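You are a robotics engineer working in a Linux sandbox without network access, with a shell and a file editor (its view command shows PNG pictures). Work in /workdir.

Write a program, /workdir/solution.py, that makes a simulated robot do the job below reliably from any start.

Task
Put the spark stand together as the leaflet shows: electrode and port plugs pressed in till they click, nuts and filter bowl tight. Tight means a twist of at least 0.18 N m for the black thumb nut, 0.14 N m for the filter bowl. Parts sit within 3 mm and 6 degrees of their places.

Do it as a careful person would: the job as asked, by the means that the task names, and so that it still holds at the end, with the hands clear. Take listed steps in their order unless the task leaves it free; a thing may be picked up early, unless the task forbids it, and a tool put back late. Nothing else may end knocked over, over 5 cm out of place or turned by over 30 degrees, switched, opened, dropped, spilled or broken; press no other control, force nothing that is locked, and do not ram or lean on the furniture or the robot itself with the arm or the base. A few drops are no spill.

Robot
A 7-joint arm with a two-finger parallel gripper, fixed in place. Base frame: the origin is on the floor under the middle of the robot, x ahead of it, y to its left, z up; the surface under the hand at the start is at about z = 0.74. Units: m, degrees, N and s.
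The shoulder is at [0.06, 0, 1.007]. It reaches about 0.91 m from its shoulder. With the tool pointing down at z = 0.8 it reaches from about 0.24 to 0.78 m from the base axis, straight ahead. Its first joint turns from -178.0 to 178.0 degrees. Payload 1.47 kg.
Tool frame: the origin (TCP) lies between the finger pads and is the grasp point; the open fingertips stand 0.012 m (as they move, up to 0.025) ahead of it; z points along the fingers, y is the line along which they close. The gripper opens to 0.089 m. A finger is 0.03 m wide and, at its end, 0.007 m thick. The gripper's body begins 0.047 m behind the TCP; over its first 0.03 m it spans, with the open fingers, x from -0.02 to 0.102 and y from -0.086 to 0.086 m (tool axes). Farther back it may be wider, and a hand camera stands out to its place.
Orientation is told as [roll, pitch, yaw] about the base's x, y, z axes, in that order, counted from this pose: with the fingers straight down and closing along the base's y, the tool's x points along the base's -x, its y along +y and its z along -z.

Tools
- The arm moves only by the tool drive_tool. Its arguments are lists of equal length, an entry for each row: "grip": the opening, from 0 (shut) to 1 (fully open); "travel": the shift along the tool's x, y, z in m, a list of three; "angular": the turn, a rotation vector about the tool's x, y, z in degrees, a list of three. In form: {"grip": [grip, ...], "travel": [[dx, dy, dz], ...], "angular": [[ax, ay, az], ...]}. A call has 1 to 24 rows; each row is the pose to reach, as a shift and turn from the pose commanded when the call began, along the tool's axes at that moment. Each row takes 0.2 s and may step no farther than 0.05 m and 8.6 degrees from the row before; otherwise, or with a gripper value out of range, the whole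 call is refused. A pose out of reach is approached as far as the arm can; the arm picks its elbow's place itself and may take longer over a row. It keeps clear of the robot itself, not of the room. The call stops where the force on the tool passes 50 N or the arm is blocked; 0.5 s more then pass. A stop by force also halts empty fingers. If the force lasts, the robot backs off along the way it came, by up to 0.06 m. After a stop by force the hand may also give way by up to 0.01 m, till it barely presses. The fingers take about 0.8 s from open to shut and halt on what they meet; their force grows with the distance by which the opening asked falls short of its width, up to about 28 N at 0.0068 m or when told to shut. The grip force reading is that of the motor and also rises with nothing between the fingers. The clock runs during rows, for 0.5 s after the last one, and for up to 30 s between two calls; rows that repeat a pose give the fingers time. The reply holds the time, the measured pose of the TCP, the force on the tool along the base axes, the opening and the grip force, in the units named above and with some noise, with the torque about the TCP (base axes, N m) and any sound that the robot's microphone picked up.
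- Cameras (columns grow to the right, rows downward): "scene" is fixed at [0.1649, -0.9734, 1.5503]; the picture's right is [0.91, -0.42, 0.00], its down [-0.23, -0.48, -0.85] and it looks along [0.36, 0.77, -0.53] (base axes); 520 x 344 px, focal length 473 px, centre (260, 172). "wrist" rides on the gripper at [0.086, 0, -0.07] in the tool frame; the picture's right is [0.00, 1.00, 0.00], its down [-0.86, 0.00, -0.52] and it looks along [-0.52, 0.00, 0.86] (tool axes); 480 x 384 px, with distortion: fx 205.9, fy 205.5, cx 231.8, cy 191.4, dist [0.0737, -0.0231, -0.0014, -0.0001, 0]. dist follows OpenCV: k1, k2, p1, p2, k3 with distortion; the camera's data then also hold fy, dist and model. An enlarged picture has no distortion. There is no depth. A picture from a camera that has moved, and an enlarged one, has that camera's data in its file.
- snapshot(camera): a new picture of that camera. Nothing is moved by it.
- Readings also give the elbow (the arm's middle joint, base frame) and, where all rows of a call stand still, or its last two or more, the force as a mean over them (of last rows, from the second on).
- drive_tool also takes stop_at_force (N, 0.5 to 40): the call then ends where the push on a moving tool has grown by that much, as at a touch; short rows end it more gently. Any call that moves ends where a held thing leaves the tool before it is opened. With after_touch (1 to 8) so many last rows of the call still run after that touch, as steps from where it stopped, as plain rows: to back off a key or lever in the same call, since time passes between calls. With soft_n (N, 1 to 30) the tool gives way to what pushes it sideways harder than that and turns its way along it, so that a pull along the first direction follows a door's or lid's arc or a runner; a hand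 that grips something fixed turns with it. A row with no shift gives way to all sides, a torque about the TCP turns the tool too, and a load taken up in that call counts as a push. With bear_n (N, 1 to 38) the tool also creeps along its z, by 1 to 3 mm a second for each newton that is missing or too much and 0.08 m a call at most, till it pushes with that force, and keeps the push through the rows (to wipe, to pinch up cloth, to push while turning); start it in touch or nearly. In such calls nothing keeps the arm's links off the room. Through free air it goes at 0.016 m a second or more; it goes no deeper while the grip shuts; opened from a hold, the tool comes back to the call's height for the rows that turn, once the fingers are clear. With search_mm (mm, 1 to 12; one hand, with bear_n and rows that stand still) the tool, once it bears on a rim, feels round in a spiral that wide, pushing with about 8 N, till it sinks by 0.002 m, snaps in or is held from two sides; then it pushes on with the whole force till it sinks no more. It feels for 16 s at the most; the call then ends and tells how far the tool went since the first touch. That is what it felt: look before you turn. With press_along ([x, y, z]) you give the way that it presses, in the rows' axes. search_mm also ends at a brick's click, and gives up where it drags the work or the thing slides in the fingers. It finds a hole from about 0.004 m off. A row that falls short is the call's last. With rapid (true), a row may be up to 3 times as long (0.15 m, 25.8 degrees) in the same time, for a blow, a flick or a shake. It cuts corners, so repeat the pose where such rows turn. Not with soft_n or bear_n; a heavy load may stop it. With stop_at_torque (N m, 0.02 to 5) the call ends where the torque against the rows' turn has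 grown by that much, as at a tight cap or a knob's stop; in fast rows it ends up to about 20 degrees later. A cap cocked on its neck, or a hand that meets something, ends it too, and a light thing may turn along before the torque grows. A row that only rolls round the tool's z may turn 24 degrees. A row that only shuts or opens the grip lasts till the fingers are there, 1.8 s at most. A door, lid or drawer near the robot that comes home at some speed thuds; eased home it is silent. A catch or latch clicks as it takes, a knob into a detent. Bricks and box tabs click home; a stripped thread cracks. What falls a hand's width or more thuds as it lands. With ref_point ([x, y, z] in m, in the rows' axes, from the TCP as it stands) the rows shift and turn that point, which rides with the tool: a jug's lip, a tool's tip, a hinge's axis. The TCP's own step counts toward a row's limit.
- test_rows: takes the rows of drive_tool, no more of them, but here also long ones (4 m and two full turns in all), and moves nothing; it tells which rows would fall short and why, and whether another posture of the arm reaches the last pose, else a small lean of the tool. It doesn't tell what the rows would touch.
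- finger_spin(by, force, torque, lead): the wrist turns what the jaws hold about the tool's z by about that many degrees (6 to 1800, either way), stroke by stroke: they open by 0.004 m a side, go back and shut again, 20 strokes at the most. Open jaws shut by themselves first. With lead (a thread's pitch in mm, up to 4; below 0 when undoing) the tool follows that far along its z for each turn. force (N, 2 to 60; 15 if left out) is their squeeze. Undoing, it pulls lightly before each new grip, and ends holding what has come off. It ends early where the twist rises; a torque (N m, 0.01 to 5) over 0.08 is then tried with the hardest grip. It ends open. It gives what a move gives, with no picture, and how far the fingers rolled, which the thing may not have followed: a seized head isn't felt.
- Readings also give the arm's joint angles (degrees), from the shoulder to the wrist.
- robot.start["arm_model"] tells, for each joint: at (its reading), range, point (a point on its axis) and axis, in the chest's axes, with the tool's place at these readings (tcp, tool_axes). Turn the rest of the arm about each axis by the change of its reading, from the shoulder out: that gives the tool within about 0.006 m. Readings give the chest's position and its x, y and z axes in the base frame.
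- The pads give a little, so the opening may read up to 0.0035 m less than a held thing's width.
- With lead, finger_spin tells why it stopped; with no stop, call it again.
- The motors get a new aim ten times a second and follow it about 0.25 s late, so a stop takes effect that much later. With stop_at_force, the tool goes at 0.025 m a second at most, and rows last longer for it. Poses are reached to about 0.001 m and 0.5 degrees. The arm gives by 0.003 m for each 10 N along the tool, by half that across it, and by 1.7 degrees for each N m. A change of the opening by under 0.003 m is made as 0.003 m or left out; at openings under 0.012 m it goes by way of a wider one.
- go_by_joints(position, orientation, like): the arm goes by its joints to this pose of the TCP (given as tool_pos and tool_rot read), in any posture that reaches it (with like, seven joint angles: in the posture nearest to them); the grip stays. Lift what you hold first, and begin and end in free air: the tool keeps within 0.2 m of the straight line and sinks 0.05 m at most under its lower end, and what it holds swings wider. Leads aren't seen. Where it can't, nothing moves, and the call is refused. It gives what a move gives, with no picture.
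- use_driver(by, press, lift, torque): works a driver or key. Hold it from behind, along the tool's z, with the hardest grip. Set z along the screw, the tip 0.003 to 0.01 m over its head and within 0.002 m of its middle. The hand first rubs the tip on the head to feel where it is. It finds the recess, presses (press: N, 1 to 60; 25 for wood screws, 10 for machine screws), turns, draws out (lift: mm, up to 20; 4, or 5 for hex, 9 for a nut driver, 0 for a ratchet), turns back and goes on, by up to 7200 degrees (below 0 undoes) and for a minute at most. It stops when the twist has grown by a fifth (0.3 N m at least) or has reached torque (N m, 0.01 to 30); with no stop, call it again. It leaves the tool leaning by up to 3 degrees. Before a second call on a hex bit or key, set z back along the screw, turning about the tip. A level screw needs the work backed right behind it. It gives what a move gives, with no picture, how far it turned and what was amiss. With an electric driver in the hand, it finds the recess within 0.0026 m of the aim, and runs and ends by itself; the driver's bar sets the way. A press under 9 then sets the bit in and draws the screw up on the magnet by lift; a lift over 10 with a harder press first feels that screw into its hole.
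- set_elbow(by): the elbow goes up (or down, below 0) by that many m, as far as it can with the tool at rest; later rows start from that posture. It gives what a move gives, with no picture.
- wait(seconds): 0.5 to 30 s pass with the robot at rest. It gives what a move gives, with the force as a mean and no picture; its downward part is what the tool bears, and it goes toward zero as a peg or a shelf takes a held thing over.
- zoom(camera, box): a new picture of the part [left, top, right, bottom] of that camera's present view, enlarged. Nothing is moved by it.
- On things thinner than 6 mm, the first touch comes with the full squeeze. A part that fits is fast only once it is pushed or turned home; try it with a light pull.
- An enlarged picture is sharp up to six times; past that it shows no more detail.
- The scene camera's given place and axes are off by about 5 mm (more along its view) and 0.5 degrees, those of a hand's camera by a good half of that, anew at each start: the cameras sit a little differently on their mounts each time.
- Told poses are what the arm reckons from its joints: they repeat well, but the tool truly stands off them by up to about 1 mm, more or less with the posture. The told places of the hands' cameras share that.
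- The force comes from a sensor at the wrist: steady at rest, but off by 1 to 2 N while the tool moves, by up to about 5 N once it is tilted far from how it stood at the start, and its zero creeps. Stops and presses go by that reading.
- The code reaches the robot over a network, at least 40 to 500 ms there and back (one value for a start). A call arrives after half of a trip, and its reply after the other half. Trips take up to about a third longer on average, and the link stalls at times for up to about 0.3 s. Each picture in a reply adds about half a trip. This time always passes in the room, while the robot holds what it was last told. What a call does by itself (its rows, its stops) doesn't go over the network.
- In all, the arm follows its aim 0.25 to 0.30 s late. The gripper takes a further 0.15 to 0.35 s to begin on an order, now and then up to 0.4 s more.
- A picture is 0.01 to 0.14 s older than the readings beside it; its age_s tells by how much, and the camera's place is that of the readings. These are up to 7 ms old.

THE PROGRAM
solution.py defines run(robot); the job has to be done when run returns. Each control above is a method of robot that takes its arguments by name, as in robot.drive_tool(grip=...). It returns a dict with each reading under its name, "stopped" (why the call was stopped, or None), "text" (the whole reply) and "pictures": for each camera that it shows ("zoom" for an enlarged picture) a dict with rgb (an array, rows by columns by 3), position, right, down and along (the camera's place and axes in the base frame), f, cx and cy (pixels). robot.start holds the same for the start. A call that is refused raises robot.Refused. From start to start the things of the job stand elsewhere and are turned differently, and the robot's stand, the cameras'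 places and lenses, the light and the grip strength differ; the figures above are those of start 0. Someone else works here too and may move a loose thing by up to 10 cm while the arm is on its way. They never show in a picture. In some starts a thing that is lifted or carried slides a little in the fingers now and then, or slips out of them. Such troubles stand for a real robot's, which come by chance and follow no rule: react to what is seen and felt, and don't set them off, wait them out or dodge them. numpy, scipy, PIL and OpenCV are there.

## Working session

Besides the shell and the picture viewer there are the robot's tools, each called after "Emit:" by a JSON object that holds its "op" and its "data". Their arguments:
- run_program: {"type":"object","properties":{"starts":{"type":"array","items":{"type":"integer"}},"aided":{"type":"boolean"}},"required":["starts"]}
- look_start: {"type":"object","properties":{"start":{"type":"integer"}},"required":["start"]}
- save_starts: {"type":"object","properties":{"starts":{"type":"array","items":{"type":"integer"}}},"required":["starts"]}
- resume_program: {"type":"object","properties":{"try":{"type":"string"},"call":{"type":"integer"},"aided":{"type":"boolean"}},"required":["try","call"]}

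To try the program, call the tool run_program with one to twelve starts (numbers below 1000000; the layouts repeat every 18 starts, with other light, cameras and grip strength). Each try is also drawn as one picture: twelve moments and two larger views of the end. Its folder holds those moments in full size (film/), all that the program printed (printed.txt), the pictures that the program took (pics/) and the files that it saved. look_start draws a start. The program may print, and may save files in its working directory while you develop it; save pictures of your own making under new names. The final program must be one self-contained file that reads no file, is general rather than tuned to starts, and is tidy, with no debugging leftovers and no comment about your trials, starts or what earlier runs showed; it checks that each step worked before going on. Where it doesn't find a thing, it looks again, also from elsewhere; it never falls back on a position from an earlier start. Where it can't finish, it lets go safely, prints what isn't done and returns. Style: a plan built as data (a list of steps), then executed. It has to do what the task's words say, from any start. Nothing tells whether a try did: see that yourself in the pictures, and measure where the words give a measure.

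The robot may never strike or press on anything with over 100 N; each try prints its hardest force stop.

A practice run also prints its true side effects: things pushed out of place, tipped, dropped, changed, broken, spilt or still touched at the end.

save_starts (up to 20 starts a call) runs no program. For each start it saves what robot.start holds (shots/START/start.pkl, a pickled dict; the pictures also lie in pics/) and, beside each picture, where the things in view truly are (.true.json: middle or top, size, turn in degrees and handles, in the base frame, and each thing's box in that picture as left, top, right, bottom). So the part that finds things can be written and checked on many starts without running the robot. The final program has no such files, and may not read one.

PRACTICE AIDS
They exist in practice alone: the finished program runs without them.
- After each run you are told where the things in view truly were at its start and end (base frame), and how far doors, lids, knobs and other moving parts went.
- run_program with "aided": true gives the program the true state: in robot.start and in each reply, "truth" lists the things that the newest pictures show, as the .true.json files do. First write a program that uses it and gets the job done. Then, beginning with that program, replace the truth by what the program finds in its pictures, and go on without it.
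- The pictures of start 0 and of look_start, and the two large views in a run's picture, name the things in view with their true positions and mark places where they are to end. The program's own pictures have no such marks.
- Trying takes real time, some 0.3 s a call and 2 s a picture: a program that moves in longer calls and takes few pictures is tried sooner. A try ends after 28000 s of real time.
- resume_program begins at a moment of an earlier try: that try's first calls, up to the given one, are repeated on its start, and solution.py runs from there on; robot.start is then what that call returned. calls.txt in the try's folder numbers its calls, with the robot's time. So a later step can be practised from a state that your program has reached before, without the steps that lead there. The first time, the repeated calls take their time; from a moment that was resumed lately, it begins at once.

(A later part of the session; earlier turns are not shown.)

Emit:
{"op": "run_program", "data": {"starts": [36,37,39,43,45,46,47,48], "aided": true}}

```text
start 36: the program ran to its end; ended at 1643 s after 775 calls; force stops 0; side effects: none; picture: runs/032_start36/film.png
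truly, at the start (base frame, m): spark stand base middle [0.647, 0.01, 0.788], turned -92.0 degrees; ceramic insulator middle [0.54, 0.353, 0.767], turned -96.0 degrees; sealing ring middle [0.632, 0.233, 0.762], turned -91.0 degrees; copper chamber ring middle [0.634, 0.328, 0.762], turned -91.0 degrees; sample table plate middle [0.71, 0.277, 0.764], turned -91.0 degrees; window slide middle [0.64, -0.3, 0.771], turned -90.0 degrees; filter cartridge middle [0.62, -0.167, 0.768], turned -56.0 degrees; brass electrode middle [0.562, 0.23, 0.779], turned -91.0 degrees; black thumb nut middle [0.672, -0.222, 0.757], turned 37.0 degrees; black thumb nut middle [0.712, -0.158, 0.757], turned -8.0 degrees; filter bowl middle [0.566, -0.21, 0.771], turned 2.0 degrees; blue port plug middle [0.544, -0.156, 0.759], turned 72.0 degrees; red port plug middle [0.752, -0.341, 0.759], turned 21.0 degrees; electrode rest middle [0.562, 0.23, 0.759], turned -91.0 degrees; spark chamber board middle [0.638, 0.278, 0.75], turned -91.0 degrees
truly, at the end (base frame, m): spark stand base middle [0.647, 0.009, 0.788], turned -92.0 degrees; sample table plate middle [0.658, 0.061, 0.813], turned -92.0 degrees; window slide middle [0.666, -0.022, 0.779], turned 88.0 degrees; black thumb nut middle [0.658, 0.021, 0.824], turned -41.0 degrees; black thumb nut middle [0.661, 0.101, 0.824], turned -52.0 degrees; filter bowl middle [0.665, -0.079, 0.791], turned -59.0 degrees; blue port plug middle [0.604, -0.021, 0.772], turned 167.0 degrees; red port plug middle [0.601, -0.081, 0.772], turned 167.0 degrees; plug stand middle [0.565, -0.262, 0.756], turned -90.0 degrees; argon line board middle [0.64, -0.25, 0.75], turned -90.0 degrees; plug stand middle [0.565, -0.317, 0.756], turned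 -90.0 degrees; spark stand leaflet middle [0.901, 0.002, 0.873], turned -88.0 degrees; electrode rest middle [0.561, 0.23, 0.759], turned -91.0 degrees; spark chamber board middle [0.638, 0.278, 0.75], turned -91.0 degrees
Setback in the step to fit the copper chamber ring: the copper chamber ring is not where it was

start 37: the program ran to its end; ended at 2213 s after 1286 calls; force stops 0; side effects: none; picture: runs/032_start37/film.png
truly, at the start (base frame, m): spark stand base middle [0.542, -0.135, 0.788], turned -164.0 degrees; ceramic insulator middle [0.591, 0.242, 0.767], turned -81.0 degrees; sealing ring middle [0.595, 0.14, 0.762], turned -83.0 degrees; copper chamber ring middle [0.678, 0.103, 0.762], turned 22.0 degrees; sample table plate middle [0.666, 0.193, 0.764], turned -83.0 degrees; window slide middle [0.59, -0.4, 0.771], turned -90.0 degrees; filter cartridge middle [0.646, -0.272, 0.768], turned -174.0 degrees; brass electrode middle [0.526, 0.126, 0.779], turned -83.0 degrees; black thumb nut middle [0.678, -0.355, 0.757], turned 158.0 degrees; black thumb nut middle [0.62, -0.349, 0.757], turned 144.0 degrees; filter bowl middle [0.548, -0.291, 0.771], turned -50.0 degrees; blue port plug middle [0.515, -0.362, 0.766], turned -90.0 degrees; red port plug middle [0.714, -0.248, 0.749], turned -108.0 degrees; electrode rest middle [0.526, 0.126, 0.759], turned -83.0 degrees; spark chamber board middle [0.594, 0.185, 0.75], turned -83.0 degrees
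truly, at the end (base frame, m): spark stand base middle [0.541, -0.135, 0.788], turned -164.0 degrees; sealing ring middle [0.594, -0.13, 0.782], turned -113.0 degrees; sample table plate middle [0.594, -0.13, 0.813], turned -164.0 degrees; window slide middle [0.518, -0.163, 0.779], turned 16.0 degrees; black thumb nut middle [0.556, -0.141, 0.824], turned 91.0 degrees; black thumb nut middle [0.633, -0.12, 0.824], turned 83.0 degrees; filter bowl middle [0.463, -0.18, 0.791], turned -9.0 degrees; blue port plug middle [0.499, -0.103, 0.772], turned -59.0 degrees; red port plug middle [0.441, -0.119, 0.772], turned 124.0 degrees; plug stand middle [0.515, -0.362, 0.756], turned -90.0 degrees; electrode rest middle [0.526, 0.127, 0.759], turned -83.0 degrees; argon line board middle [0.59, -0.35, 0.75], turned -90.0 degrees; plug stand middle [0.515, -0.417, 0.756], turned -90.0 degrees; spark chamber board middle [0.594, 0.185, 0.75], turned -83.0 degrees; spark stand leaflet middle [0.844, -0.115, 0.873], turned -91.0 degrees
Setback in the step to tighten the black thumb nuts: it holds a twist of only 0.07 N m
Setback in the step to tighten the black thumb nuts: it holds a twist of only 0.17 N m

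start 39: the program ran to its end; ended at 1806 s after 775 calls; force stops 0; side effects: none; picture: runs/032_start39/film.png
truly, at the start (base frame, m): spark stand base middle [0.649, 0.077, 0.788], turned -88.0 degrees; ceramic insulator middle [0.516, 0.443, 0.754], turned -154.0 degrees; sealing ring middle [0.635, 0.275, 0.762], turned -90.0 degrees; copper chamber ring middle [0.634, 0.397, 0.762], turned 165.0 degrees; sample table plate middle [0.712, 0.32, 0.764], turned -90.0 degrees; window slide middle [0.64, -0.25, 0.771], turned -90.0 degrees; filter cartridge middle [0.558, -0.077, 0.751], turned -6.0 degrees; brass electrode middle [0.565, 0.27, 0.779], turned -90.0 degrees; black thumb nut middle [0.63, -0.14, 0.757], turned -32.0 degrees; black thumb nut middle [0.651, -0.204, 0.757], turned 106.0 degrees; filter bowl middle [0.565, -0.145, 0.776], turned -90.0 degrees; blue port plug middle [0.512, -0.066, 0.749], turned -12.0 degrees; red port plug middle [0.735, -0.295, 0.759], turned 34.0 degrees; plug stand middle [0.565, -0.212, 0.756], turned -90.0 degrees; plug stand middle [0.565, -0.267, 0.756], turned -90.0 degrees; argon line board middle [0.64, -0.2, 0.75], turned -90.0 degrees
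truly, at the end (base frame, m): spark stand base middle [0.648, 0.077, 0.788], turned -88.0 degrees; sample table plate middle [0.656, 0.129, 0.813], turned 91.0 degrees; window slide middle [0.67, 0.047, 0.779], turned 91.0 degrees; black thumb nut middle [0.656, 0.169, 0.824], turned -95.0 degrees; black thumb nut middle [0.658, 0.089, 0.824], turned 84.0 degrees; filter bowl middle [0.673, -0.01, 0.791], turned -90.0 degrees; blue port plug middle [0.607, 0.044, 0.772], turned -10.0 degrees; red port plug middle [0.609, -0.016, 0.772], turned -167.0 degrees; argon line board middle [0.64, -0.2, 0.75], turned -90.0 degrees; plug stand middle [0.565, -0.212, 0.756], turned -90.0 degrees; spark stand leaflet middle [0.891, -0.022, 0.873], turned -87.0 degrees; plug stand middle [0.565, -0.267, 0.756], turned -90.0 degrees; electrode rest middle [0.565, 0.27, 0.759], turned -90.0 degrees; spark chamber board middle [0.64, 0.32, 0.75], turned -90.0 degrees
Setback in the step to fit the blue port plug: the arm was stopped on its way: stopped in row 8: the held thing left the tool; the commanded pose is now the measured one

start 43: the program ran to its end; ended at 1488 s after 671 calls; force stops 0; side effects: none; picture: runs/032_start43/film.png
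truly, at the start (base frame, m): spark stand base middle [0.585, 0.081, 0.788], turned 3.0 degrees; ceramic insulator middle [0.702, 0.385, 0.767], turned 141.0 degrees; sealing ring middle [0.591, 0.259, 0.762], turned -95.0 degrees; copper chamber ring middle [0.598, 0.37, 0.762], turned 131.0 degrees; sample table plate middle [0.671, 0.297, 0.764], turned -95.0 degrees; window slide middle [0.59, -0.25, 0.771], turned -90.0 degrees; filter cartridge middle [0.575, -0.181, 0.768], turned -104.0 degrees; brass electrode middle [0.521, 0.26, 0.779], turned -95.0 degrees; black thumb nut middle [0.621, -0.125, 0.757], turned 25.0 degrees; black thumb nut middle [0.613, -0.069, 0.747], turned -167.0 degrees; filter bowl middle [0.515, -0.145, 0.776], turned -90.0 degrees; blue port plug middle [0.654, -0.178, 0.759], turned -167.0 degrees; red port plug middle [0.63, -0.275, 0.759], turned -180.0 degrees; electrode rest middle [0.521, 0.26, 0.759], turned -95.0 degrees; spark chamber board middle [0.6, 0.303, 0.75], turned -95.0 degrees
truly, at the end (base frame, m): spark stand base middle [0.585, 0.081, 0.788], turned 3.0 degrees; sealing ring middle [0.533, 0.088, 0.782], turned -107.0 degrees; copper chamber ring middle [0.533, 0.087, 0.797], turned 119.0 degrees; sample table plate middle [0.534, 0.088, 0.813], turned -177.0 degrees; window slide middle [0.614, 0.102, 0.779], turned 3.0 degrees; brass electrode middle [0.533, 0.088, 0.788], turned -106.0 degrees; black thumb nut middle [0.573, 0.09, 0.824], turned -31.0 degrees; black thumb nut middle [0.493, 0.087, 0.824], turned -179.0 degrees; filter bowl middle [0.672, 0.107, 0.791], turned -70.0 degrees; blue port plug middle [0.619, 0.041, 0.772], turned -67.0 degrees; red port plug middle [0.679, 0.044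, 0.772], turned -82.0 degrees; spark stand leaflet middle [0.848, 0.062, 0.873], turned -88.0 degrees; argon line board middle [0.59, -0.2, 0.75], turned -90.0 degrees; electrode rest middle [0.52, 0.26, 0.759], turned -95.0 degrees; spark chamber board middle [0.6, 0.303, 0.75], turned -95.0 degrees; plug stand middle [0.515, -0.212, 0.756], turned -90.0 degrees

start 45: the program ran to its end; ended at 2359 s after 1179 calls; force stops 0; side effects: none; picture: runs/032_start45/film.png
truly, at the start (base frame, m): spark stand base middle [0.653, 0.073, 0.788], turned -95.0 degrees; ceramic insulator middle [0.502, 0.426, 0.754], turned 56.0 degrees; sealing ring middle [0.635, 0.275, 0.762], turned -90.0 degrees; copper chamber ring middle [0.68, 0.422, 0.76], turned -116.0 degrees; sample table plate middle [0.712, 0.32, 0.764], turned -90.0 degrees; window slide middle [0.64, -0.25, 0.771], turned -90.0 degrees; filter cartridge middle [0.671, -0.189, 0.768], turned -15.0 degrees; brass electrode middle [0.565, 0.27, 0.779], turned -90.0 degrees; black thumb nut middle [0.59, -0.095, 0.75], turned -97.0 degrees; black thumb nut middle [0.694, -0.097, 0.752], turned -14.0 degrees; filter bowl middle [0.552, -0.152, 0.771], turned 84.0 degrees; blue port plug middle [0.644, -0.112, 0.759], turned 93.0 degrees; red port plug middle [0.562, -0.318, 0.749], turned -62.0 degrees; plug stand middle [0.565, -0.212, 0.756], turned -90.0 degrees; plug stand middle [0.565, -0.267, 0.756], turned -90.0 degrees; argon line board middle [0.64, -0.2, 0.75], turned -90.0 degrees
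truly, at the end (base frame, m): spark stand base middle [0.653, 0.073, 0.788], turned -95.0 degrees; sealing ring middle [0.667, 0.124, 0.782], turned -65.0 degrees; copper chamber ring middle [0.666, 0.125, 0.797], turned -89.0 degrees; sample table plate middle [0.667, 0.124, 0.813], turned 85.0 degrees; window slide middle [0.67, 0.041, 0.779], turned 85.0 degrees; black thumb nut middle [0.671, 0.164, 0.824], turned 59.0 degrees; black thumb nut middle [0.664, 0.084, 0.824], turned 174.0 degrees; filter bowl middle [0.668, -0.017, 0.791], turned -104.0 degrees; blue port plug middle [0.609, 0.045, 0.772], turned -159.0 degrees; red port plug middle [0.604, -0.015, 0.772], turned 51.0 degrees; plug stand middle [0.565, -0.212, 0.756], turned -90.0 degrees; argon line board middle [0.64, -0.2, 0.75], turned -90.0 degrees; spark stand leaflet middle [0.894, 0.011, 0.873], turned -91.0 degrees; plug stand middle [0.565, -0.267, 0.756], turned -90.0 degrees; electrode rest middle [0.564, 0.27, 0.759], turned -90.0 degrees; spark chamber board middle [0.64, 0.32, 0.75], turned -90.0 degrees
Setback in the step to tighten the black thumb nuts: it holds a twist of only 0.09 N m
Setback in the step to tighten the black thumb nuts: it holds a twist of only 0.16 N m

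start 46: the program ran to its end; ended at 1617 s after 765 calls; force stops 0; side effects: none; picture: runs/032_start46/film.png
truly, at the start (base frame, m): spark stand base middle [0.527, -0.045, 0.788], turned -1.0 degrees; ceramic insulator middle [0.487, 0.242, 0.767], turned 80.0 degrees; sealing ring middle [0.601, 0.141, 0.762], turned -81.0 degrees; copper chamber ring middle [0.563, 0.275, 0.762], turned -64.0 degrees; sample table plate middle [0.669, 0.198, 0.764], turned -81.0 degrees; window slide middle [0.59, -0.4, 0.771], turned -90.0 degrees; filter cartridge middle [0.612, -0.323, 0.768], turned -90.0 degrees; brass electrode middle [0.532, 0.125, 0.779], turned -81.0 degrees; black thumb nut middle [0.624, -0.248, 0.752], turned -128.0 degrees; black thumb nut middle [0.591, -0.365, 0.757], turned 91.0 degrees; filter bowl middle [0.491, -0.209, 0.761], turned 21.0 degrees; blue port plug middle [0.666, -0.314, 0.759], turned 72.0 degrees; red port plug middle [0.589, -0.44, 0.759], turned 27.0 degrees; plug stand middle [0.515, -0.417, 0.756], turned -90.0 degrees; plug stand middle [0.515, -0.362, 0.756], turned -90.0 degrees; argon line board middle [0.59, -0.35, 0.75], turned -90.0 degrees
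truly, at the end (base frame, m): spark stand base middle [0.527, -0.045, 0.788], turned -1.0 degrees; sealing ring middle [0.476, -0.033, 0.782], turned -97.0 degrees; copper chamber ring middle [0.476, -0.033, 0.797], turned -96.0 degrees; sample table plate middle [0.476, -0.033, 0.813], turned 179.0 degrees; window slide middle [0.558, -0.025, 0.779], turned -1.0 degrees; brass electrode middle [0.475, -0.034, 0.788], turned -97.0 degrees; black thumb nut middle [0.435, -0.033, 0.824], turned -108.0 degrees; black thumb nut middle [0.515, -0.034, 0.824], turned 65.0 degrees; filter bowl middle [0.615, -0.024, 0.791], turned -152.0 degrees; blue port plug middle [0.558, -0.087, 0.772], turned -110.0 degrees; red port plug middle [0.618, -0.088, 0.772], turned -75.0 degrees; spark stand leaflet middle [0.853, -0.083, 0.873], turned -93.0 degrees; electrode rest middle [0.532, 0.125, 0.759], turned -81.0 degrees; argon line board middle [0.59, -0.35, 0.75], turned -90.0 degrees; spark chamber board middle [0.598, 0.186, 0.75], turned -81.0 degrees; plug stand middle [0.515, -0.362, 0.756], turned -90.0 degrees
Setback in the step to fit the black thumb nut: the arm was stopped on its way: stopped in row 10: the held thing left the tool; the commanded pose is now the measured one
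Setback in the step to fit the black thumb nut: the arm was stopped on its way: stopped in row 4: the held thing left the tool; the commanded pose is now the measured one
Setback in the step to fit the filter bowl: the arm was stopped on its way: stopped in row 5: the held thing left the tool; the commanded pose is now the measured one

start 47: the program ran to its end; ended at 3117 s after 1776 calls; force stops 0; side effects: none; picture: runs/032_start47/film.png
truly, at the start (base frame, m): spark stand base middle [0.536, 0.036, 0.788], turned -175.0 degrees; ceramic insulator middle [0.449, 0.318, 0.755], turned -90.0 degrees; sealing ring middle [0.6, 0.206, 0.762], turned -85.0 degrees; copper chamber ring middle [0.577, 0.279, 0.762], turned 106.0 degrees; sample table plate middle [0.673, 0.258, 0.764], turned -85.0 degrees; window slide middle [0.59, -0.3, 0.771], turned -90.0 degrees; filter cartridge middle [0.568, -0.225, 0.768], turned -99.0 degrees; brass electrode middle [0.531, 0.195, 0.779], turned -85.0 degrees; black thumb nut middle [0.638, -0.169, 0.757], turned -25.0 degrees; black thumb nut middle [0.668, -0.3, 0.757], turned -90.0 degrees; filter bowl middle [0.679, -0.228, 0.771], turned -145.0 degrees; blue port plug middle [0.605, -0.219, 0.759], turned -69.0 degrees; red port plug middle [0.467, -0.338, 0.752], turned -134.0 degrees; plug stand middle [0.515, -0.262, 0.756], turned -90.0 degrees; plug stand middle [0.515, -0.317, 0.756], turned -90.0 degrees; argon line board middle [0.59, -0.25, 0.75], turned -90.0 degrees
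truly, at the end (base frame, m): spark stand base middle [0.536, 0.036, 0.788], turned -175.0 degrees; sealing ring middle [0.589, 0.03, 0.782], turned -66.0 degrees; copper chamber ring middle [0.589, 0.03, 0.797], turned 81.0 degrees; sample table plate middle [0.588, 0.031, 0.813], turned -176.0 degrees; window slide middle [0.508, 0.014, 0.779], turned 5.0 degrees; black thumb nut middle [0.629, 0.034, 0.824], turned -44.0 degrees; black thumb nut middle [0.549, 0.027, 0.824], turned -122.0 degrees; filter bowl middle [0.451, 0.006, 0.791], turned -43.0 degrees; blue port plug middle [0.501, 0.075, 0.772], turned 129.0 degrees; red port plug middle [0.441, 0.069, 0.772], turned 48.0 degrees; electrode rest middle [0.531, 0.194, 0.759], turned -85.0 degrees; spark chamber board middle [0.601, 0.251, 0.75], turned -85.0 degrees; plug stand middle [0.515, -0.262, 0.756], turned -90.0 degrees; argon line board middle [0.59, -0.25, 0.75], turned -90.0 degrees; spark stand leaflet middle [0.845, 0.012, 0.873], turned -89.0 degrees; plug stand middle [0.515, -0.317, 0.756], turned -90.0 degrees
Setback in the step to fit the brass electrode: the brass electrode did not click
Setback in the step to tighten the black thumb nuts: it holds a twist of only 0.17 N m
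Setback in the step to tighten the black thumb nuts: it holds a twist of only 0.07 N m
Setback in the step to tighten the black thumb nuts: it holds a twist of only -0.02 N m
Setback in the step to tighten the black thumb nuts: it holds a twist of only 0.16 N m

start 48: the program ran to its end; ended at 2179 s after 1035 calls; force stops 0; side effects: none; picture: runs/032_start48/film.png
truly, at the start (base frame, m): spark stand base middle [0.556, -0.129, 0.788], turned -160.0 degrees; ceramic insulator middle [0.486, 0.15, 0.767], turned -2.0 degrees; sealing ring middle [0.583, 0.075, 0.762], turned -87.0 degrees; copper chamber ring middle [0.542, 0.203, 0.762], turned -161.0 degrees; sample table plate middle [0.657, 0.124, 0.764], turned -87.0 degrees; window slide middle [0.59, -0.45, 0.771], turned -90.0 degrees; filter cartridge middle [0.573, -0.337, 0.768], turned 16.0 degrees; brass electrode middle [0.513, 0.066, 0.779], turned -87.0 degrees; black thumb nut middle [0.631, -0.295, 0.75], turned -76.0 degrees; black thumb nut middle [0.665, -0.402, 0.757], turned 63.0 degrees; filter bowl middle [0.521, -0.306, 0.77], turned 37.0 degrees; blue port plug middle [0.559, -0.402, 0.759], turned -103.0 degrees; red port plug middle [0.431, -0.488, 0.749], turned -75.0 degrees; electrode rest middle [0.513, 0.066, 0.759], turned -87.0 degrees; spark chamber board middle [0.586, 0.12, 0.75], turned -87.0 degrees
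truly, at the end (base frame, m): spark stand base middle [0.556, -0.129, 0.788], turned -160.0 degrees; sealing ring middle [0.608, -0.12, 0.782], turned -113.0 degrees; sample table plate middle [0.608, -0.12, 0.813], turned -160.0 degrees; window slide middle [0.535, -0.159, 0.779], turned 19.0 degrees; black thumb nut middle [0.646, -0.107, 0.824], turned -82.0 degrees; black thumb nut middle [0.571, -0.135, 0.824], turned 108.0 degrees; filter bowl middle [0.481, -0.18, 0.791], turned -131.0 degrees; blue port plug middle [0.512, -0.101, 0.772], turned 106.0 degrees; red port plug middle [0.455, -0.121, 0.772], turned -79.0 degrees; electrode rest middle [0.513, 0.066, 0.759], turned -87.0 degrees; spark chamber board middle [0.586, 0.12, 0.75], turned -87.0 degrees; plug stand middle [0.515, -0.412, 0.756], turned -90.0 degrees; argon line board middle [0.59, -0.4, 0.75], turned -90.0 degrees; spark stand leaflet middle [0.839, -0.093, 0.873], turned -96.0 degrees; plug stand middle [0.515, -0.467, 0.756], turned -90.0 degrees
Setback in the step to fit the black thumb nut: the arm was stopped on its way: stopped in row 6: the held thing left the tool; the commanded pose is now the measured one
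Setback in the step to tighten the black thumb nuts: it holds a twist of only 0.17 N m
```

```bash
cd /workdir; cat src/85_threads.py; wc -l src/*.py
```

```text
# ---------------------------------------------------------------------------
# Tightening by feel.
# ---------------------------------------------------------------------------

class Knob:
    """A part that is on its thread. Its twist is read with the hand at rest, as turning fast adds drag."""

    STROKE = 44
    FACET = 45              # a nut has eight faces; where the fingers slip, they end on the next pair

    def __init__(self, hand, part, stance):
        self.hand, self.arm = hand, hand.arm
        self.part, self.stance = part, stance
        self.rolled, self.zero = 0, 0.0

    @contextlib.contextmanager
    def gripped(self):
        """Holds the part by the same faces as before, or ones like them, and lets go in any case."""
        arm = self.arm
        stance = replace(self.stance, tool=self.stance.tool @ pose(axes=turn(Z * (self.rolled % self.FACET))))
        self.hand.hover(self.part, stance)
        self.hand.descend(stance.tool)
        self.zero = arm.torque[2]
        try:
            arm.set_grip(0)
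            if abs(arm.opening - self.part.kind.widths[0]) > 3.5:
                raise Setback(f"the fingers did not close on the {self.part.kind.name}")
            arm.follow([arm.aim] * 4, soft_n=1)
            arm.lose_aim()
            yield
        finally:
            arm.set_grip(stance.opening)

    def nudge(self, degrees):
        """Turns a little; gives the twist that is then felt against that."""
        self.arm.follow([self.arm.aim @ pose(axes=turn(Z * degrees))] * 3)
        self.rolled += degrees
        return np.sign(degrees) * (self.arm.torque[2] - self.zero)

    def turn_up(self, twist):
        """Turns on for one stroke at most; tells whether the part has come to take the twist."""
        felt, end = [0.0, self.nudge(1)], self.rolled + self.STROKE
        while self.rolled < end:
            recent = max(felt[-2:])
            felt.append(self.nudge(1 if recent > 0.8 * twist else 2 if recent > 0.07 or len(felt) < 4 else 8))
            if min(felt[-2:]) > twist or felt[-1] > twist + 0.15:
                note("turned", twist, self.rolled, dev_total(self.part), round(self.arm.opening, 1), np.rint(np.array(felt[-6:]) * 100).astype(int), self.arm.heard)
                return True
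        note("stroke", twist, self.rolled, dev_total(self.part), round(self.arm.opening, 1), np.rint(np.array(felt[-6:]) * 100).astype(int), self.arm.heard)
        return False

    def stroke(self, twist):
        with self.gripped():
            return self.turn_up(twist)

    def hold(self, twist):
        """The twist with which the part resists being undone; it is turned up again afterwards."""
        with self.gripped():
            held = np.median([self.nudge(-1) for _ in range(5)][2:])
            self.turn_up(twist)
        note("hold", round(held, 2))
        return held

    def slacken(self):
        with self.gripped():
            for _ in range(11):
                self.nudge(-8)

   13 src/00_head.py
  188 src/10_geom.py
  116 src/20_things.py
  235 src/30_views.py
  307 src/40_finding.py
  308 src/50_arm.py
  235 src/60_bench.py
  118 src/70_grasps.py
  154 src/80_work.py
   69 src/85_threads.py
  335 src/90_plan.py
 2078 total
```

```bash
cd /workdir; cat src/90_plan.py
```

```text
# ---------------------------------------------------------------------------
# The plan, and carrying it out.
# ---------------------------------------------------------------------------

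@dataclass(frozen=True)
class Click:
    """Press on the part's shoulder, at this height over its foot, with the fingers this far apart."""

    shoulder: float
    opening: int


@dataclass(frozen=True)
class Screw:
    """Run the part down a thread of this length and pitch, until it is all but home."""

    thread: float
    pitch: float


@dataclass(frozen=True)
class Fit:
    """One part to fit. Heights are those of the part's foot over the table."""

    kind: Kind
    at: tuple               # its place on the base
    mouth: float            # where it first meets its seat
    home: float             # where it ends
    drop: float = 0.0       # how far over its seat it is let go, to leave room for the fingertips
    click: Click = None
    screw: Screw = None

    @property
    def rest(self):
        """Where it comes to rest under its own weight."""
        return self.home + (self.screw.thread if self.screw else 1.0 if self.click else 0.0)

    def __str__(self):
        return f"fit the {self.kind.name}"


@dataclass(frozen=True)
class Tighten:
    """Screwed parts to turn up by turns, through rising twists, until each holds the twist it needs (N m)."""

    fits: tuple
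    twists: tuple
    needs: float

    def __str__(self):
        return "tighten the " + self.fits[0].kind.name + "s" * (len(self.fits) > 1)


FIT_NUTS = tuple(Fit(NUT, stud, mouth=95.5, home=77, screw=Screw(thread=6, pitch=1)) for stud in STUDS)
FIT_BOWL = Fit(BOWL, FILTER_HEAD, mouth=67, home=24, screw=Screw(thread=6, pitch=2))
PLAN = [
    Fit(INSULATOR, BORE, mouth=40, home=22),
    Fit(ELECTRODE, BORE, mouth=56, home=23, click=Click(shoulder=45, opening=8)),
    Fit(SEAL, BORE, mouth=56, home=40, drop=3),
    Fit(CHAMBER_RING, BORE, mouth=56, home=45),
    Fit(PLATE, BORE, mouth=95.5, home=69),
    *FIT_NUTS,
    Tighten(FIT_NUTS, twists=(0.1, 0.35), needs=0.18),
    Fit(SLIDE, SLOT, mouth=36, home=18),
    Fit(CARTRIDGE, FILTER_HEAD, mouth=43, home=31),
    FIT_BOWL,
    Tighten((FIT_BOWL,), twists=(0.24,), needs=0.14),
    Fit(BLUE_PLUG, PORT_IN, mouth=28.2, home=18, click=Click(shoulder=28, opening=0)),
    Fit(RED_PLUG, PORT_OUT, mouth=28.2, home=18, click=Click(shoulder=28, opening=0)),
]
ATTEMPTS = 9
CLOSE_ENOUGH = 1.8


class Fitter:
    """Does the steps of the plan."""

    def __init__(self, robot, plan):
        self.arm = Arm(robot)
        self.eye = Eye(self.arm)
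        self.bench = Bench(self.eye, [step.kind for step in plan if isinstance(step, Fit)])
        self.hand = Hand(self.bench)
        self.last_seen = None

    def look_round(self):
        self.bench.surveyed = False
        self.bench.find_fixed_things()
        self.bench.calibrate()
        self.bench.survey([place[:3, 3] for _, place in self.bench.boards])
        self.bench.surveyed = True

    def seat(self, step, height):
        return self.bench.base @ pose((*step.at, height))

    def in_seat(self, step, part):
        """Whether a part stands in its seat, if not yet home."""
        local = inverse(self.bench.base) @ part.place
        return (norm(local[:2, 3] - step.at) < 2.5 and local[2, 3] < step.rest + 2.2
                and attitude_gap(step.kind, local, np.eye(4)) < 8)

    def fetch(self, step):
        """Gets the part into the hand in a grasp that fits it, standing it up first if need be.

        Gives the hand's stance at the seat, or None if the part is there already.
        """
        kind, hand = step.kind, self.hand
        for _ in range(5):
            part = self.bench.locate(kind, self.last_seen)
            note("found", part.middle.round(1), round(part.tilt), round(part.merit, 2))
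            if self.in_seat(step, part):
                return None
            relief = self.bench.relief(without=part)
            taking = Reach(self.arm, equivalents(kind, part.place), relief, (18, 11, 7))
            seating = Reach(self.arm, equivalents(kind, self.seat(step, step.rest + step.drop)), relief, (12, 7))
            move = plan_move(kind, taking, seating, hand.trusted(SEATING.get(kind, SLIGHT)))
            if move:
                note("move", move[0].slant, [round(m.cost) for m in move])
                hand.take(part, *move[:2])
                return move[2]
            move = hand.plan_turning(part, taking, relief)
            note("turn", move[0].slant, [round(m.cost) for m in move])
            hand.take(part, *move[:2])
            hand.set_down(move[0], move[2])
        raise Setback(f"the {kind.name} would not stand up")

    def sight_base(self, step):
        """The pose of the base, fitted to a picture from where the hand is if enough of it shows there."""
        hand, bench = self.hand, self.bench
        view = self.eye.picture(self.seat(step, step.home)[:3, 3], 210)
        blocked = None
        if hand.kind:
            blocked = cv2.dilate(view.silhouette(hand.kind.shape.pieces, view.from_world @ view.tool @ hand.held),
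                                 np.ones((11, 11)))
        cover = Relief(bench.assembly(), bench.table)
        if len(Sight(BASE, view, lambda _: (bench.base, view.camera), cover, blocked).samples(None)[0]) < 80:
            note("unseen")
            return bench.base
        base, support = fit_standing(BASE, bench.base, [view], (2.5, 1.6, 1.1, 0.8, 0.6), (2, 2, 0.5, 1),
                                     cover=cover, blocked=blocked)
        note("base", (carry(base, (*step.at, 0)) - carry(bench.base, (*step.at, 0))).round(1),
             round(bearing(base[:3, 0]) - bearing(bench.base[:3, 0]), 2), round(support, 2))
        if support < 0.35:
            bench.surveyed = False
            raise Setback("the base is not where it was")
        return base

    def drift(self, step):
        """How far the seat, as seen from here, is off its known place."""
        return carry(self.sight_base(step), (*step.at, 0)) - self.seat(step, 0)[:3, 3]

    def insert(self, step, stance):
        """Brings the held part over its seat, lines it up by eye, lowers it and lets go."""
        arm, hand = self.arm, self.hand
        depth = step.mouth - step.rest - step.drop
        arm.travel(shifted(stance.tool, Z * (depth + 9)), self.bench.relief(), hand.load())
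        for attempt in range(4):
            hand.see_held()
            seat = self.sight_base(step) @ pose((*step.at, step.rest + step.drop))
            goal = hand.tool_for(seat, stance.tool)
            foot = carry(inverse(goal), seat[:3, 3])
            arm.line_up(shifted(goal, Z * (depth + 3)), foot)
            note("miss", (carry(arm.tool, foot) - seat[:3, 3])[:2].round(2))
            if self.lower(goal[2, 3]) < max(depth - 8, CLOSE_ENOUGH) and hand.holding():
                return hand.let_go(stance.opening)
            hand.rise(goal[2, 3] + depth + 9 - arm.tool[2, 3])
        raise Setback(f"the {step.kind.name} would not go into its place")

    def lower(self, level):
        """Lowers the tool to a level, easing the part in where it catches; tells how far it fell short."""
        arm = self.arm
        arm.line(shifted(arm.aim, Z * (level - 3 - arm.aim[2, 3])), step=1.5, stop_at_force=4)
        note("left", round(arm.tool[2, 3] - level, 1))
        searched = False
        while arm.tool[2, 3] > level + CLOSE_ENOUGH and self.hand.holding():
            before = arm.tool[2, 3]
            arm.bear(5, soft_n=1.5)
            note("eased", round(arm.tool[2, 3] - level, 1))
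            if arm.tool[2, 3] > before - 1:
                if searched:
                    break
                arm.bear(8, search_mm=3)
                note("searched", round(arm.tool[2, 3] - level, 1))
                searched = True
        return arm.tool[2, 3] - level

    def stance_over(self, step, part, held, opening):
        """The handiest pose of the hand on the axis of a part that stands in its seat."""
        relief = self.bench.relief(without=part)
        places = equivalents(step.kind, self.seat(step, step.rest))
        stance = Reach(self.arm, places, relief, (0,)).best(Grasp(held, opening, 0, 0))
        if stance is None:
            raise Setback(f"the fingers cannot get at the {step.kind.name}")
        return stance

    def clicked(self):
        """Whether a part was heard to snap home in this step, and not to pop out since."""
        return self.arm.heard.rfind("snap") > self.arm.heard.rfind("pop")

    def press_home(self, step, part):
        """Presses on the part with the fingertips, harder and harder, until it clicks."""
        arm, click = self.arm, step.click
        tips = pose((click.shoulder + fingertip(click.opening)) * Z, TOOL_DOWN)
        stance = self.stance_over(step, part, inverse(tips), click.opening)
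        self.hand.hover(part, stance)
        goal = shifted(stance.tool, self.drift(step))
        arm.line_up(shifted(goal, 9 * Z))
        arm.line(shifted(arm.aim, -12 * Z), step=1.5, stop_at_force=4)
        note("touch", round(arm.tool[2, 3] - goal[2, 3], 1))
        if abs(arm.tool[2, 3] - goal[2, 3]) > 3:
            raise Setback(f"the {step.kind.name} does not stand right in its seat")
        for force in (12, 20, 27, 33, 38, 38):
            arm.bear(force, soft_n=3)
            note("press", force, round(arm.tool[2, 3] - goal[2, 3], 1), arm.force, arm.heard)
            if self.clicked():
                break
        arm.bear(1, soft_n=2)
        arm.set_grip(click.opening + 8)
        if not self.clicked():
            raise Setback(f"the {step.kind.name} did not click")

    def stance_round(self, step, part):
        """Goes over a part that is on its thread; gives the stance from which to turn it."""
        grasp = grasps(step.kind, 0)[0]
        stance = self.stance_over(step, part, grasp.held, round(grasp.width + 12))
        self.hand.hover(part, stance)
        height = part.place[2, 3] - self.seat(step, step.rest)[2, 3]
        return replace(stance, tool=shifted(stance.tool, self.drift(step) + Z * height))

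    def run_down(self, step, part):
        """Spins the part down its thread, stopping just short so that it does not yet clamp anything."""
        arm, screw = self.arm, step.screw
        height = part.place[2, 3] - self.seat(step, step.home)[2, 3]
        left = 360 * (screw.thread - 0.3 if height > screw.thread - 1 else height - 1) / screw.pitch
        self.hand.descend(self.stance_round(step, part).tool)
        dev_total(part)
        for _ in range(5):
            if left < 6:
                break
            reply = arm.take(arm.robot.finger_spin(by=min(left, 1800), force=15, torque=0.2, lead=screw.pitch))
            arm.lose_aim()
            arm.grip = arm.opening
            left = 0 if reply["stopped"] else left - reply["fingers rolled"]
            note("spun", reply["stopped"], reply["fingers rolled"], dev_total(part, reply["fingers rolled"]))

    def tighten(self, step):
        """Turns the parts up by turns, so that they pull down evenly, and tries what each then holds."""
        note("=====", "tighten", step.fits[0].kind.name)
        parts = [Part(fit.kind, self.seat(fit, fit.home)) for fit in step.fits]
        knobs = [Knob(self.hand, part, self.stance_round(fit, part)) for fit, part in zip(step.fits, parts)]
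        for twist, rounds in zip(step.twists, (12, 4)):
            loose = knobs
            for _ in range(rounds):
                loose = [knob for knob in loose if not knob.stroke(twist)]
        weakest = min(knob.hold(step.twists[-1]) for knob in knobs)
        if weakest < step.needs:
            for knob in knobs:
                knob.slacken()
            raise Setback(f"it holds a twist of only {weakest:.2f} N m")

    def check_seated(self, step, part, highest):
        """Looks at the seat, to make sure that the part stands in it, and no higher than it should."""
        self.hand.rise(20)
        top = self.seat(step, step.home + step.kind.height)[:3, 3]
        views = self.eye.look(top, 2 * step.kind.shape.reach + 50, 150, self.bench.relief(), 2)
        for view in views:
            keep("seat", view, kind=step.kind.name, base=self.bench.base)
        fits = [fit_standing(step.kind.shape, self.seat(step, height), views, (1.6, 1.1, 0.8, 0.6),
                             (0.5, 0.5, 2, 0.5), cover=self.bench.relief(without=part))
                for height in np.arange(step.home, step.rest + 5, 2.0)]
        place, support = max(fits, key=lambda found: found[1])
        note("seat", (inverse(self.seat(step, step.home)) @ place)[:3, 3].round(1), round(support, 2))
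        if support > 0.45:
            part.place = place
        if support <= 0.45 or not step.home - 2.5 < place[2, 3] - self.bench.table < highest:
            raise Setback(f"the {step.kind.name} does not sit right in its place")

    def fit_part(self, step):
        """Fits a part, from wherever it is now."""
        note("=====", step.kind.name)
        stance = self.fetch(step)
        part = self.insert(step, stance) if stance else next(
            part for part in self.bench.known(step.kind) if self.in_seat(step, part))
        self.last_seen = part.middle
        if step.screw or step.click:
            self.check_seated(step, part, step.rest + 2.8)
            (self.run_down if step.screw else self.press_home)(step, part)
        self.check_seated(step, part, step.home + 2.2)
        self.bench.loose.remove(part)
        self.bench.wanted.remove(step.kind)
        self.bench.fitted.append(Part(step.kind, pose((*step.at, step.home))))
        self.last_seen = None

    def free_hand(self):
        """Leaves the hand empty and clear of things, whatever it was doing."""
        arm, hand = self.arm, self.hand
        arm.lose_aim()
        hand.rise(60 if hand.holding() else 30)
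        if hand.holding():
            hand.put_aside()
        elif hand.kind:
            self.last_seen, hand.kind = hand.lost_at(), None

    def persist(self, step):
        """Does a step, starting afresh after each setback; tells whether it got done."""
        self.arm.heard, self.hand.slants_used = "", []
        for attempt in range(ATTEMPTS):
            try:
                if attempt:
                    self.free_hand()
                if not self.bench.surveyed or attempt in (3, 6):
                    self.look_round()
                (self.fit_part if isinstance(step, Fit) else self.tighten)(step)
                return True
            except (Setback, self.arm.robot.Refused) as setback:
                print(f"Setback in the step to {step}: {setback}")
                note("SETBACK", setback)
        return False

    def stand_back(self):
        """Lets go of whatever is still held and lifts the hand well clear."""
        for _ in range(2):
            with contextlib.suppress(Setback, self.arm.robot.Refused):
                self.free_hand()
        self.arm.set_grip(FULL_OPENING if self.hand.kind else self.arm.grip)
        self.hand.rise(TABLE_HEIGHT + 220 - self.arm.tool[2, 3])


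def run(robot):
    fitter, left = Fitter(robot, PLAN), list(PLAN)
    while left and fitter.persist(left[0]):
        print("Done:", left.pop(0))
    fitter.stand_back()
    if left:
        print("Not done:", ", ".join(map(str, left)))
```

```bash
cd /workdir; ls runs | tail -12; grep -E '^# (turned|stroke|hold|spun|=====  ?tighten|SETBACK)' runs/032_start47/log.txt | cut -c1-130 | head -90
```

```text
028_start36
029_start36
030_start36
031_start36
032_start36
032_start37
032_start39
032_start43
032_start45
032_start46
032_start47
032_start48
# SETBACK the brass electrode did not click
# spun None 1090.0 -1070
# spun None 900.0 -178
# spun None 62.0 -116
# spun None 1100.0 -1063
# spun None 890.0 -178
# spun None 62.0 -116
# ===== tighten black thumb nut
# stroke 0.1 45 -71 27.2 [ 1  0  0 -1  1  1] 
# stroke 0.1 45 -72 28.2 [ 1  2 -1 -2  3  1] 
# stroke 0.1 90 -26 27.2 [-2 -1 -1  1  3  3] 
# stroke 0.1 90 -27 28.2 [ 3  2  1 -4 -1  2] 
# turned 0.1 124 5 27.5 [ 5  5  8  4 13 12] 
# turned 0.1 102 53 25.9 [ 6  8 11  9 13 13] 
# stroke 0.35 169 48 27.5 [13 16 14 20 20 14] 
# stroke 0.35 147 95 26.2 [22 29 26 24 29 26] 
# stroke 0.35 214 61 25.9 [ 7  6 -9 27 26 29] 
# turned 0.35 153 100 26.2 [ 0 36 26 25 37 42] 
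# turned 0.35 232 77 26.2 [40 19 26 25 41 38] 
# turned 0.35 232 78 25.9 [ 0 22 33 38 40] 
# hold 0.17
# turned 0.35 154 103 25.9 [ 0 15 45 32 39 43] 
# hold 0.22
# SETBACK it holds a twist of only 0.17 N m
# ===== tighten black thumb nut
# turned 0.1 30 14 25.9 [-2 -8  5  2 12 11] 
# turned 0.1 25 40 28.2 [ 7 14 10  7 13 16] 
# stroke 0.35 75 56 25.9 [26 24 20 24 20 24] 
# stroke 0.35 70 64 25.9 [23 13 23 17 22 22] 
# stroke 0.35 120 94 27.2 [31 32 37 33 33 36] 
# turned 0.35 95 87 26.2 [32 31 30 34 39 44] 
# turned 0.35 161 97 25.9 [ 9 -1 -6 31 41 41] 
# turned 0.35 160 96 25.9 [ 0 14 37 41] 
# hold 0.31
# turned 0.35 96 90 25.9 [ 0 13 27 44 37] 
# hold 0.07
# SETBACK it holds a twist of only 0.07 N m
# ===== tighten black thumb nut
# turned 0.1 16 27 28.2 [ 9 11  3  4 11 13] 
# turned 0.1 26 23 25.9 [-6  6  8  3 11 16] 
# stroke 0.35 61 66 28.2 [17 19 16 21 15 22] 
# stroke 0.35 71 65 25.9 [10 14 16 26 26 21] 
# stroke 0.35 106 86 26.2 [38 25 36 34 31 29] 
# stroke 0.35 116 94 28.2 [30 33 28 20 25 17] 
# turned 0.35 122 96 27.2 [29 30 35 28 39 40] 
# turned 0.35 146 95 25.9 [ 8  9 -1  3 38 40] 
# turned 0.35 120 97 26.9 [ 0 34 44 46] 
# hold -0.02
# turned 0.35 145 94 25.9 [ 0 16 38 42] 
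# hold 0.24
# SETBACK it holds a twist of only -0.02 N m
# ===== tighten black thumb nut
# turned 0.1 2 19 27.2 [ 0 12 14] 
# turned 0.1 41 37 25.9 [ 5 19 -1 10 17 14] 
# stroke 0.35 47 63 27.5 [14 13 19 19 17 14] 
# stroke 0.35 86 79 26.2 [24 22 26 22 20 23] 
# stroke 0.35 96 78 25.9 [12 14  5 -2  0 31] 
# turned 0.35 96 87 26.2 [24 26 27 26 39 36] 
# turned 0.35 98 79 25.9 [ 0 40 36] 
# turned 0.35 117 96 26.2 [32 30 26 28 46 37] 
# hold 0.27
# turned 0.35 95 89 25.9 [ 0  7 40 40] 
# hold 0.16
# SETBACK it holds a twist of only 0.16 N m
# ===== tighten black thumb nut
# turned 0.1 6 19 27.5 [ 0  3  4 16 14] 
# turned 0.1 44 40 25.9 [10 16  0 -1 19 17] 
# stroke 0.35 51 62 27.5 [ 8 25 27 13 23 22] 
# stroke 0.35 89 82 26.2 [34 23 26 27 25 35] 
# stroke 0.35 96 77 25.9 [29 33 28 25 30 26] 
# stroke 0.35 135 98 27.5 [18 13 16 14  0  6] 
# stroke 0.35 141 96 28.2 [17 26 17 12 18  9] 
# turned 0.35 151 99 25.9 [ 4  3 29 34 40 46] 
# turned 0.35 165 100 26.2 [ 8  5  7 -6 40 47] 
# turned 0.35 165 100 25.9 [ 0 20 38 32 51] 
# hold 0.29
# turned 0.35 152 101 25.9 [ 0 26 27 39 50] 
# hold 0.23
# spun None 1026.0 -55
# ===== tighten filter bowl
# stroke 0.24 45 -10 41.3 [ 5 13 16 17 19 21] 
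# turned 0.24 56 0 41.3 [22 25 24 23 24 49] 
# turned 0.24 57 0 41.3 [ 0 18 23 25 24 54] 
# hold 0.24
```

```bash
cd /workdir; cat dev/log.py | head -70; grep -n -E '^# hold' runs/032_start47/log.txt | head -12
```

```text
# ---- dev only ----
import pickle, time, traceback
class Logged:
    def __init__(s, robot):
        s.r=robot; s.start=robot.start; s.Refused=robot.Refused; s.n=0; s.f=open('log.txt','w'); s.truth={}; s.note(robot.start); s.t0=time.time(); s.last=robot.start; s.pics={}
    def note(s,r):
        t=r.get('truth') or []
        t=t['things'] if isinstance(t,dict) else t
        s.now=t
        for x in t: s.truth[x['name']]=x
    def say(s,*a):
        print(*a,file=s.f,flush=True)
    def __getattr__(s,name):
        def call(**k):
            try: r=getattr(s.r,name)(**k)
            except s.Refused as e:
                s.say('REFUSED',name,e); raise
            s.n+=1; s.note(r)
            opt={a:(np.round(b,3).tolist() if not isinstance(b,str) else b) for a,b in k.items() if a not in('grip','travel','angular')}
            if 'grip' in k: opt=dict(n=len(k['grip']),g=round(k['grip'][-1]*88.9,1),d=np.round(np.array(k['travel'][-1])*1000,1).tolist(),**opt)
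            if 'tool_pos' in r and name not in('zoom','snapshot'):
                s.last=r
                ex={a:b for a,b in r.items() if b is not None and not a.startswith('stopped in') and a not in('text','clock','tool_pos','tool_rot','wrist_force','mean force','torque','opening','gripper_force','joint angles','elbow',"joints allow a turn about the tool's z of",'chest position','chest axes','truth','pictures')}
                s.say(f"{s.n} {r['clock']} {name[:5]} {opt} -> {np.round(np.array(r['tool_pos'])*1000,1).tolist()} {r['tool_rot']} F{r.get('mean force',r['wrist_force'])} T{r['torque']} o{r['opening']*1000:.1f} g{r['gripper_force']} q{[round(a) for a in r['joint angles']]}",str(ex or '').replace('the force on the tool changed by as much as was asked; the commanded pose now lies on the row\'s line, as far along as the tool got','touch'))
            else: s.say(s.n,name,opt)
            return r
        return call
KEPT=[]
def keep(tag,view,**k):
    KEPT.append(dict(tag=tag,pic=dict(rgb=view.rgb,f=view.focal,cx=view.centre[0]+.5,cy=view.centre[1]+.5,position=view.told[:3,3]/1000,right=view.told[:3,0],down=view.told[:3,1],along=view.told[:3,2]),tool=view.tool,opening=view.opening,mount=inverse(view.told)@view.camera,n=LOG.n,**k))
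def note(*a): LOG.say('#',*a)
TOT={}
def dev_total(part,expect=0):
    t=[t for t in LOG.now if part.kind.name==t['name'] and norm(np.array(t['centre'][:2])*1000-part.place[:2,3])<8]
    if not t: return '?'
    key=[k for k in TOT if norm(np.array(k)-part.place[:2,3])<8]; y=t[0]['yaw']
    if not key: TOT[tuple(part.place[:2,3])]=(0,y); return 0
    tot,p=TOT[key[0]]; tot+=expect+wrapped(p-y-expect); TOT[key[0]]=(tot,y)
    return round(tot-(2160 if part.kind is NUT else 1080))
596:# hold 0.17
615:# hold 0.22
862:# hold 0.31
879:# hold 0.07
1144:# hold -0.02
1160:# hold 0.24
1401:# hold 0.27
1417:# hold 0.16
1723:# hold 0.29
1740:# hold 0.23
1905:# hold 0.24
```

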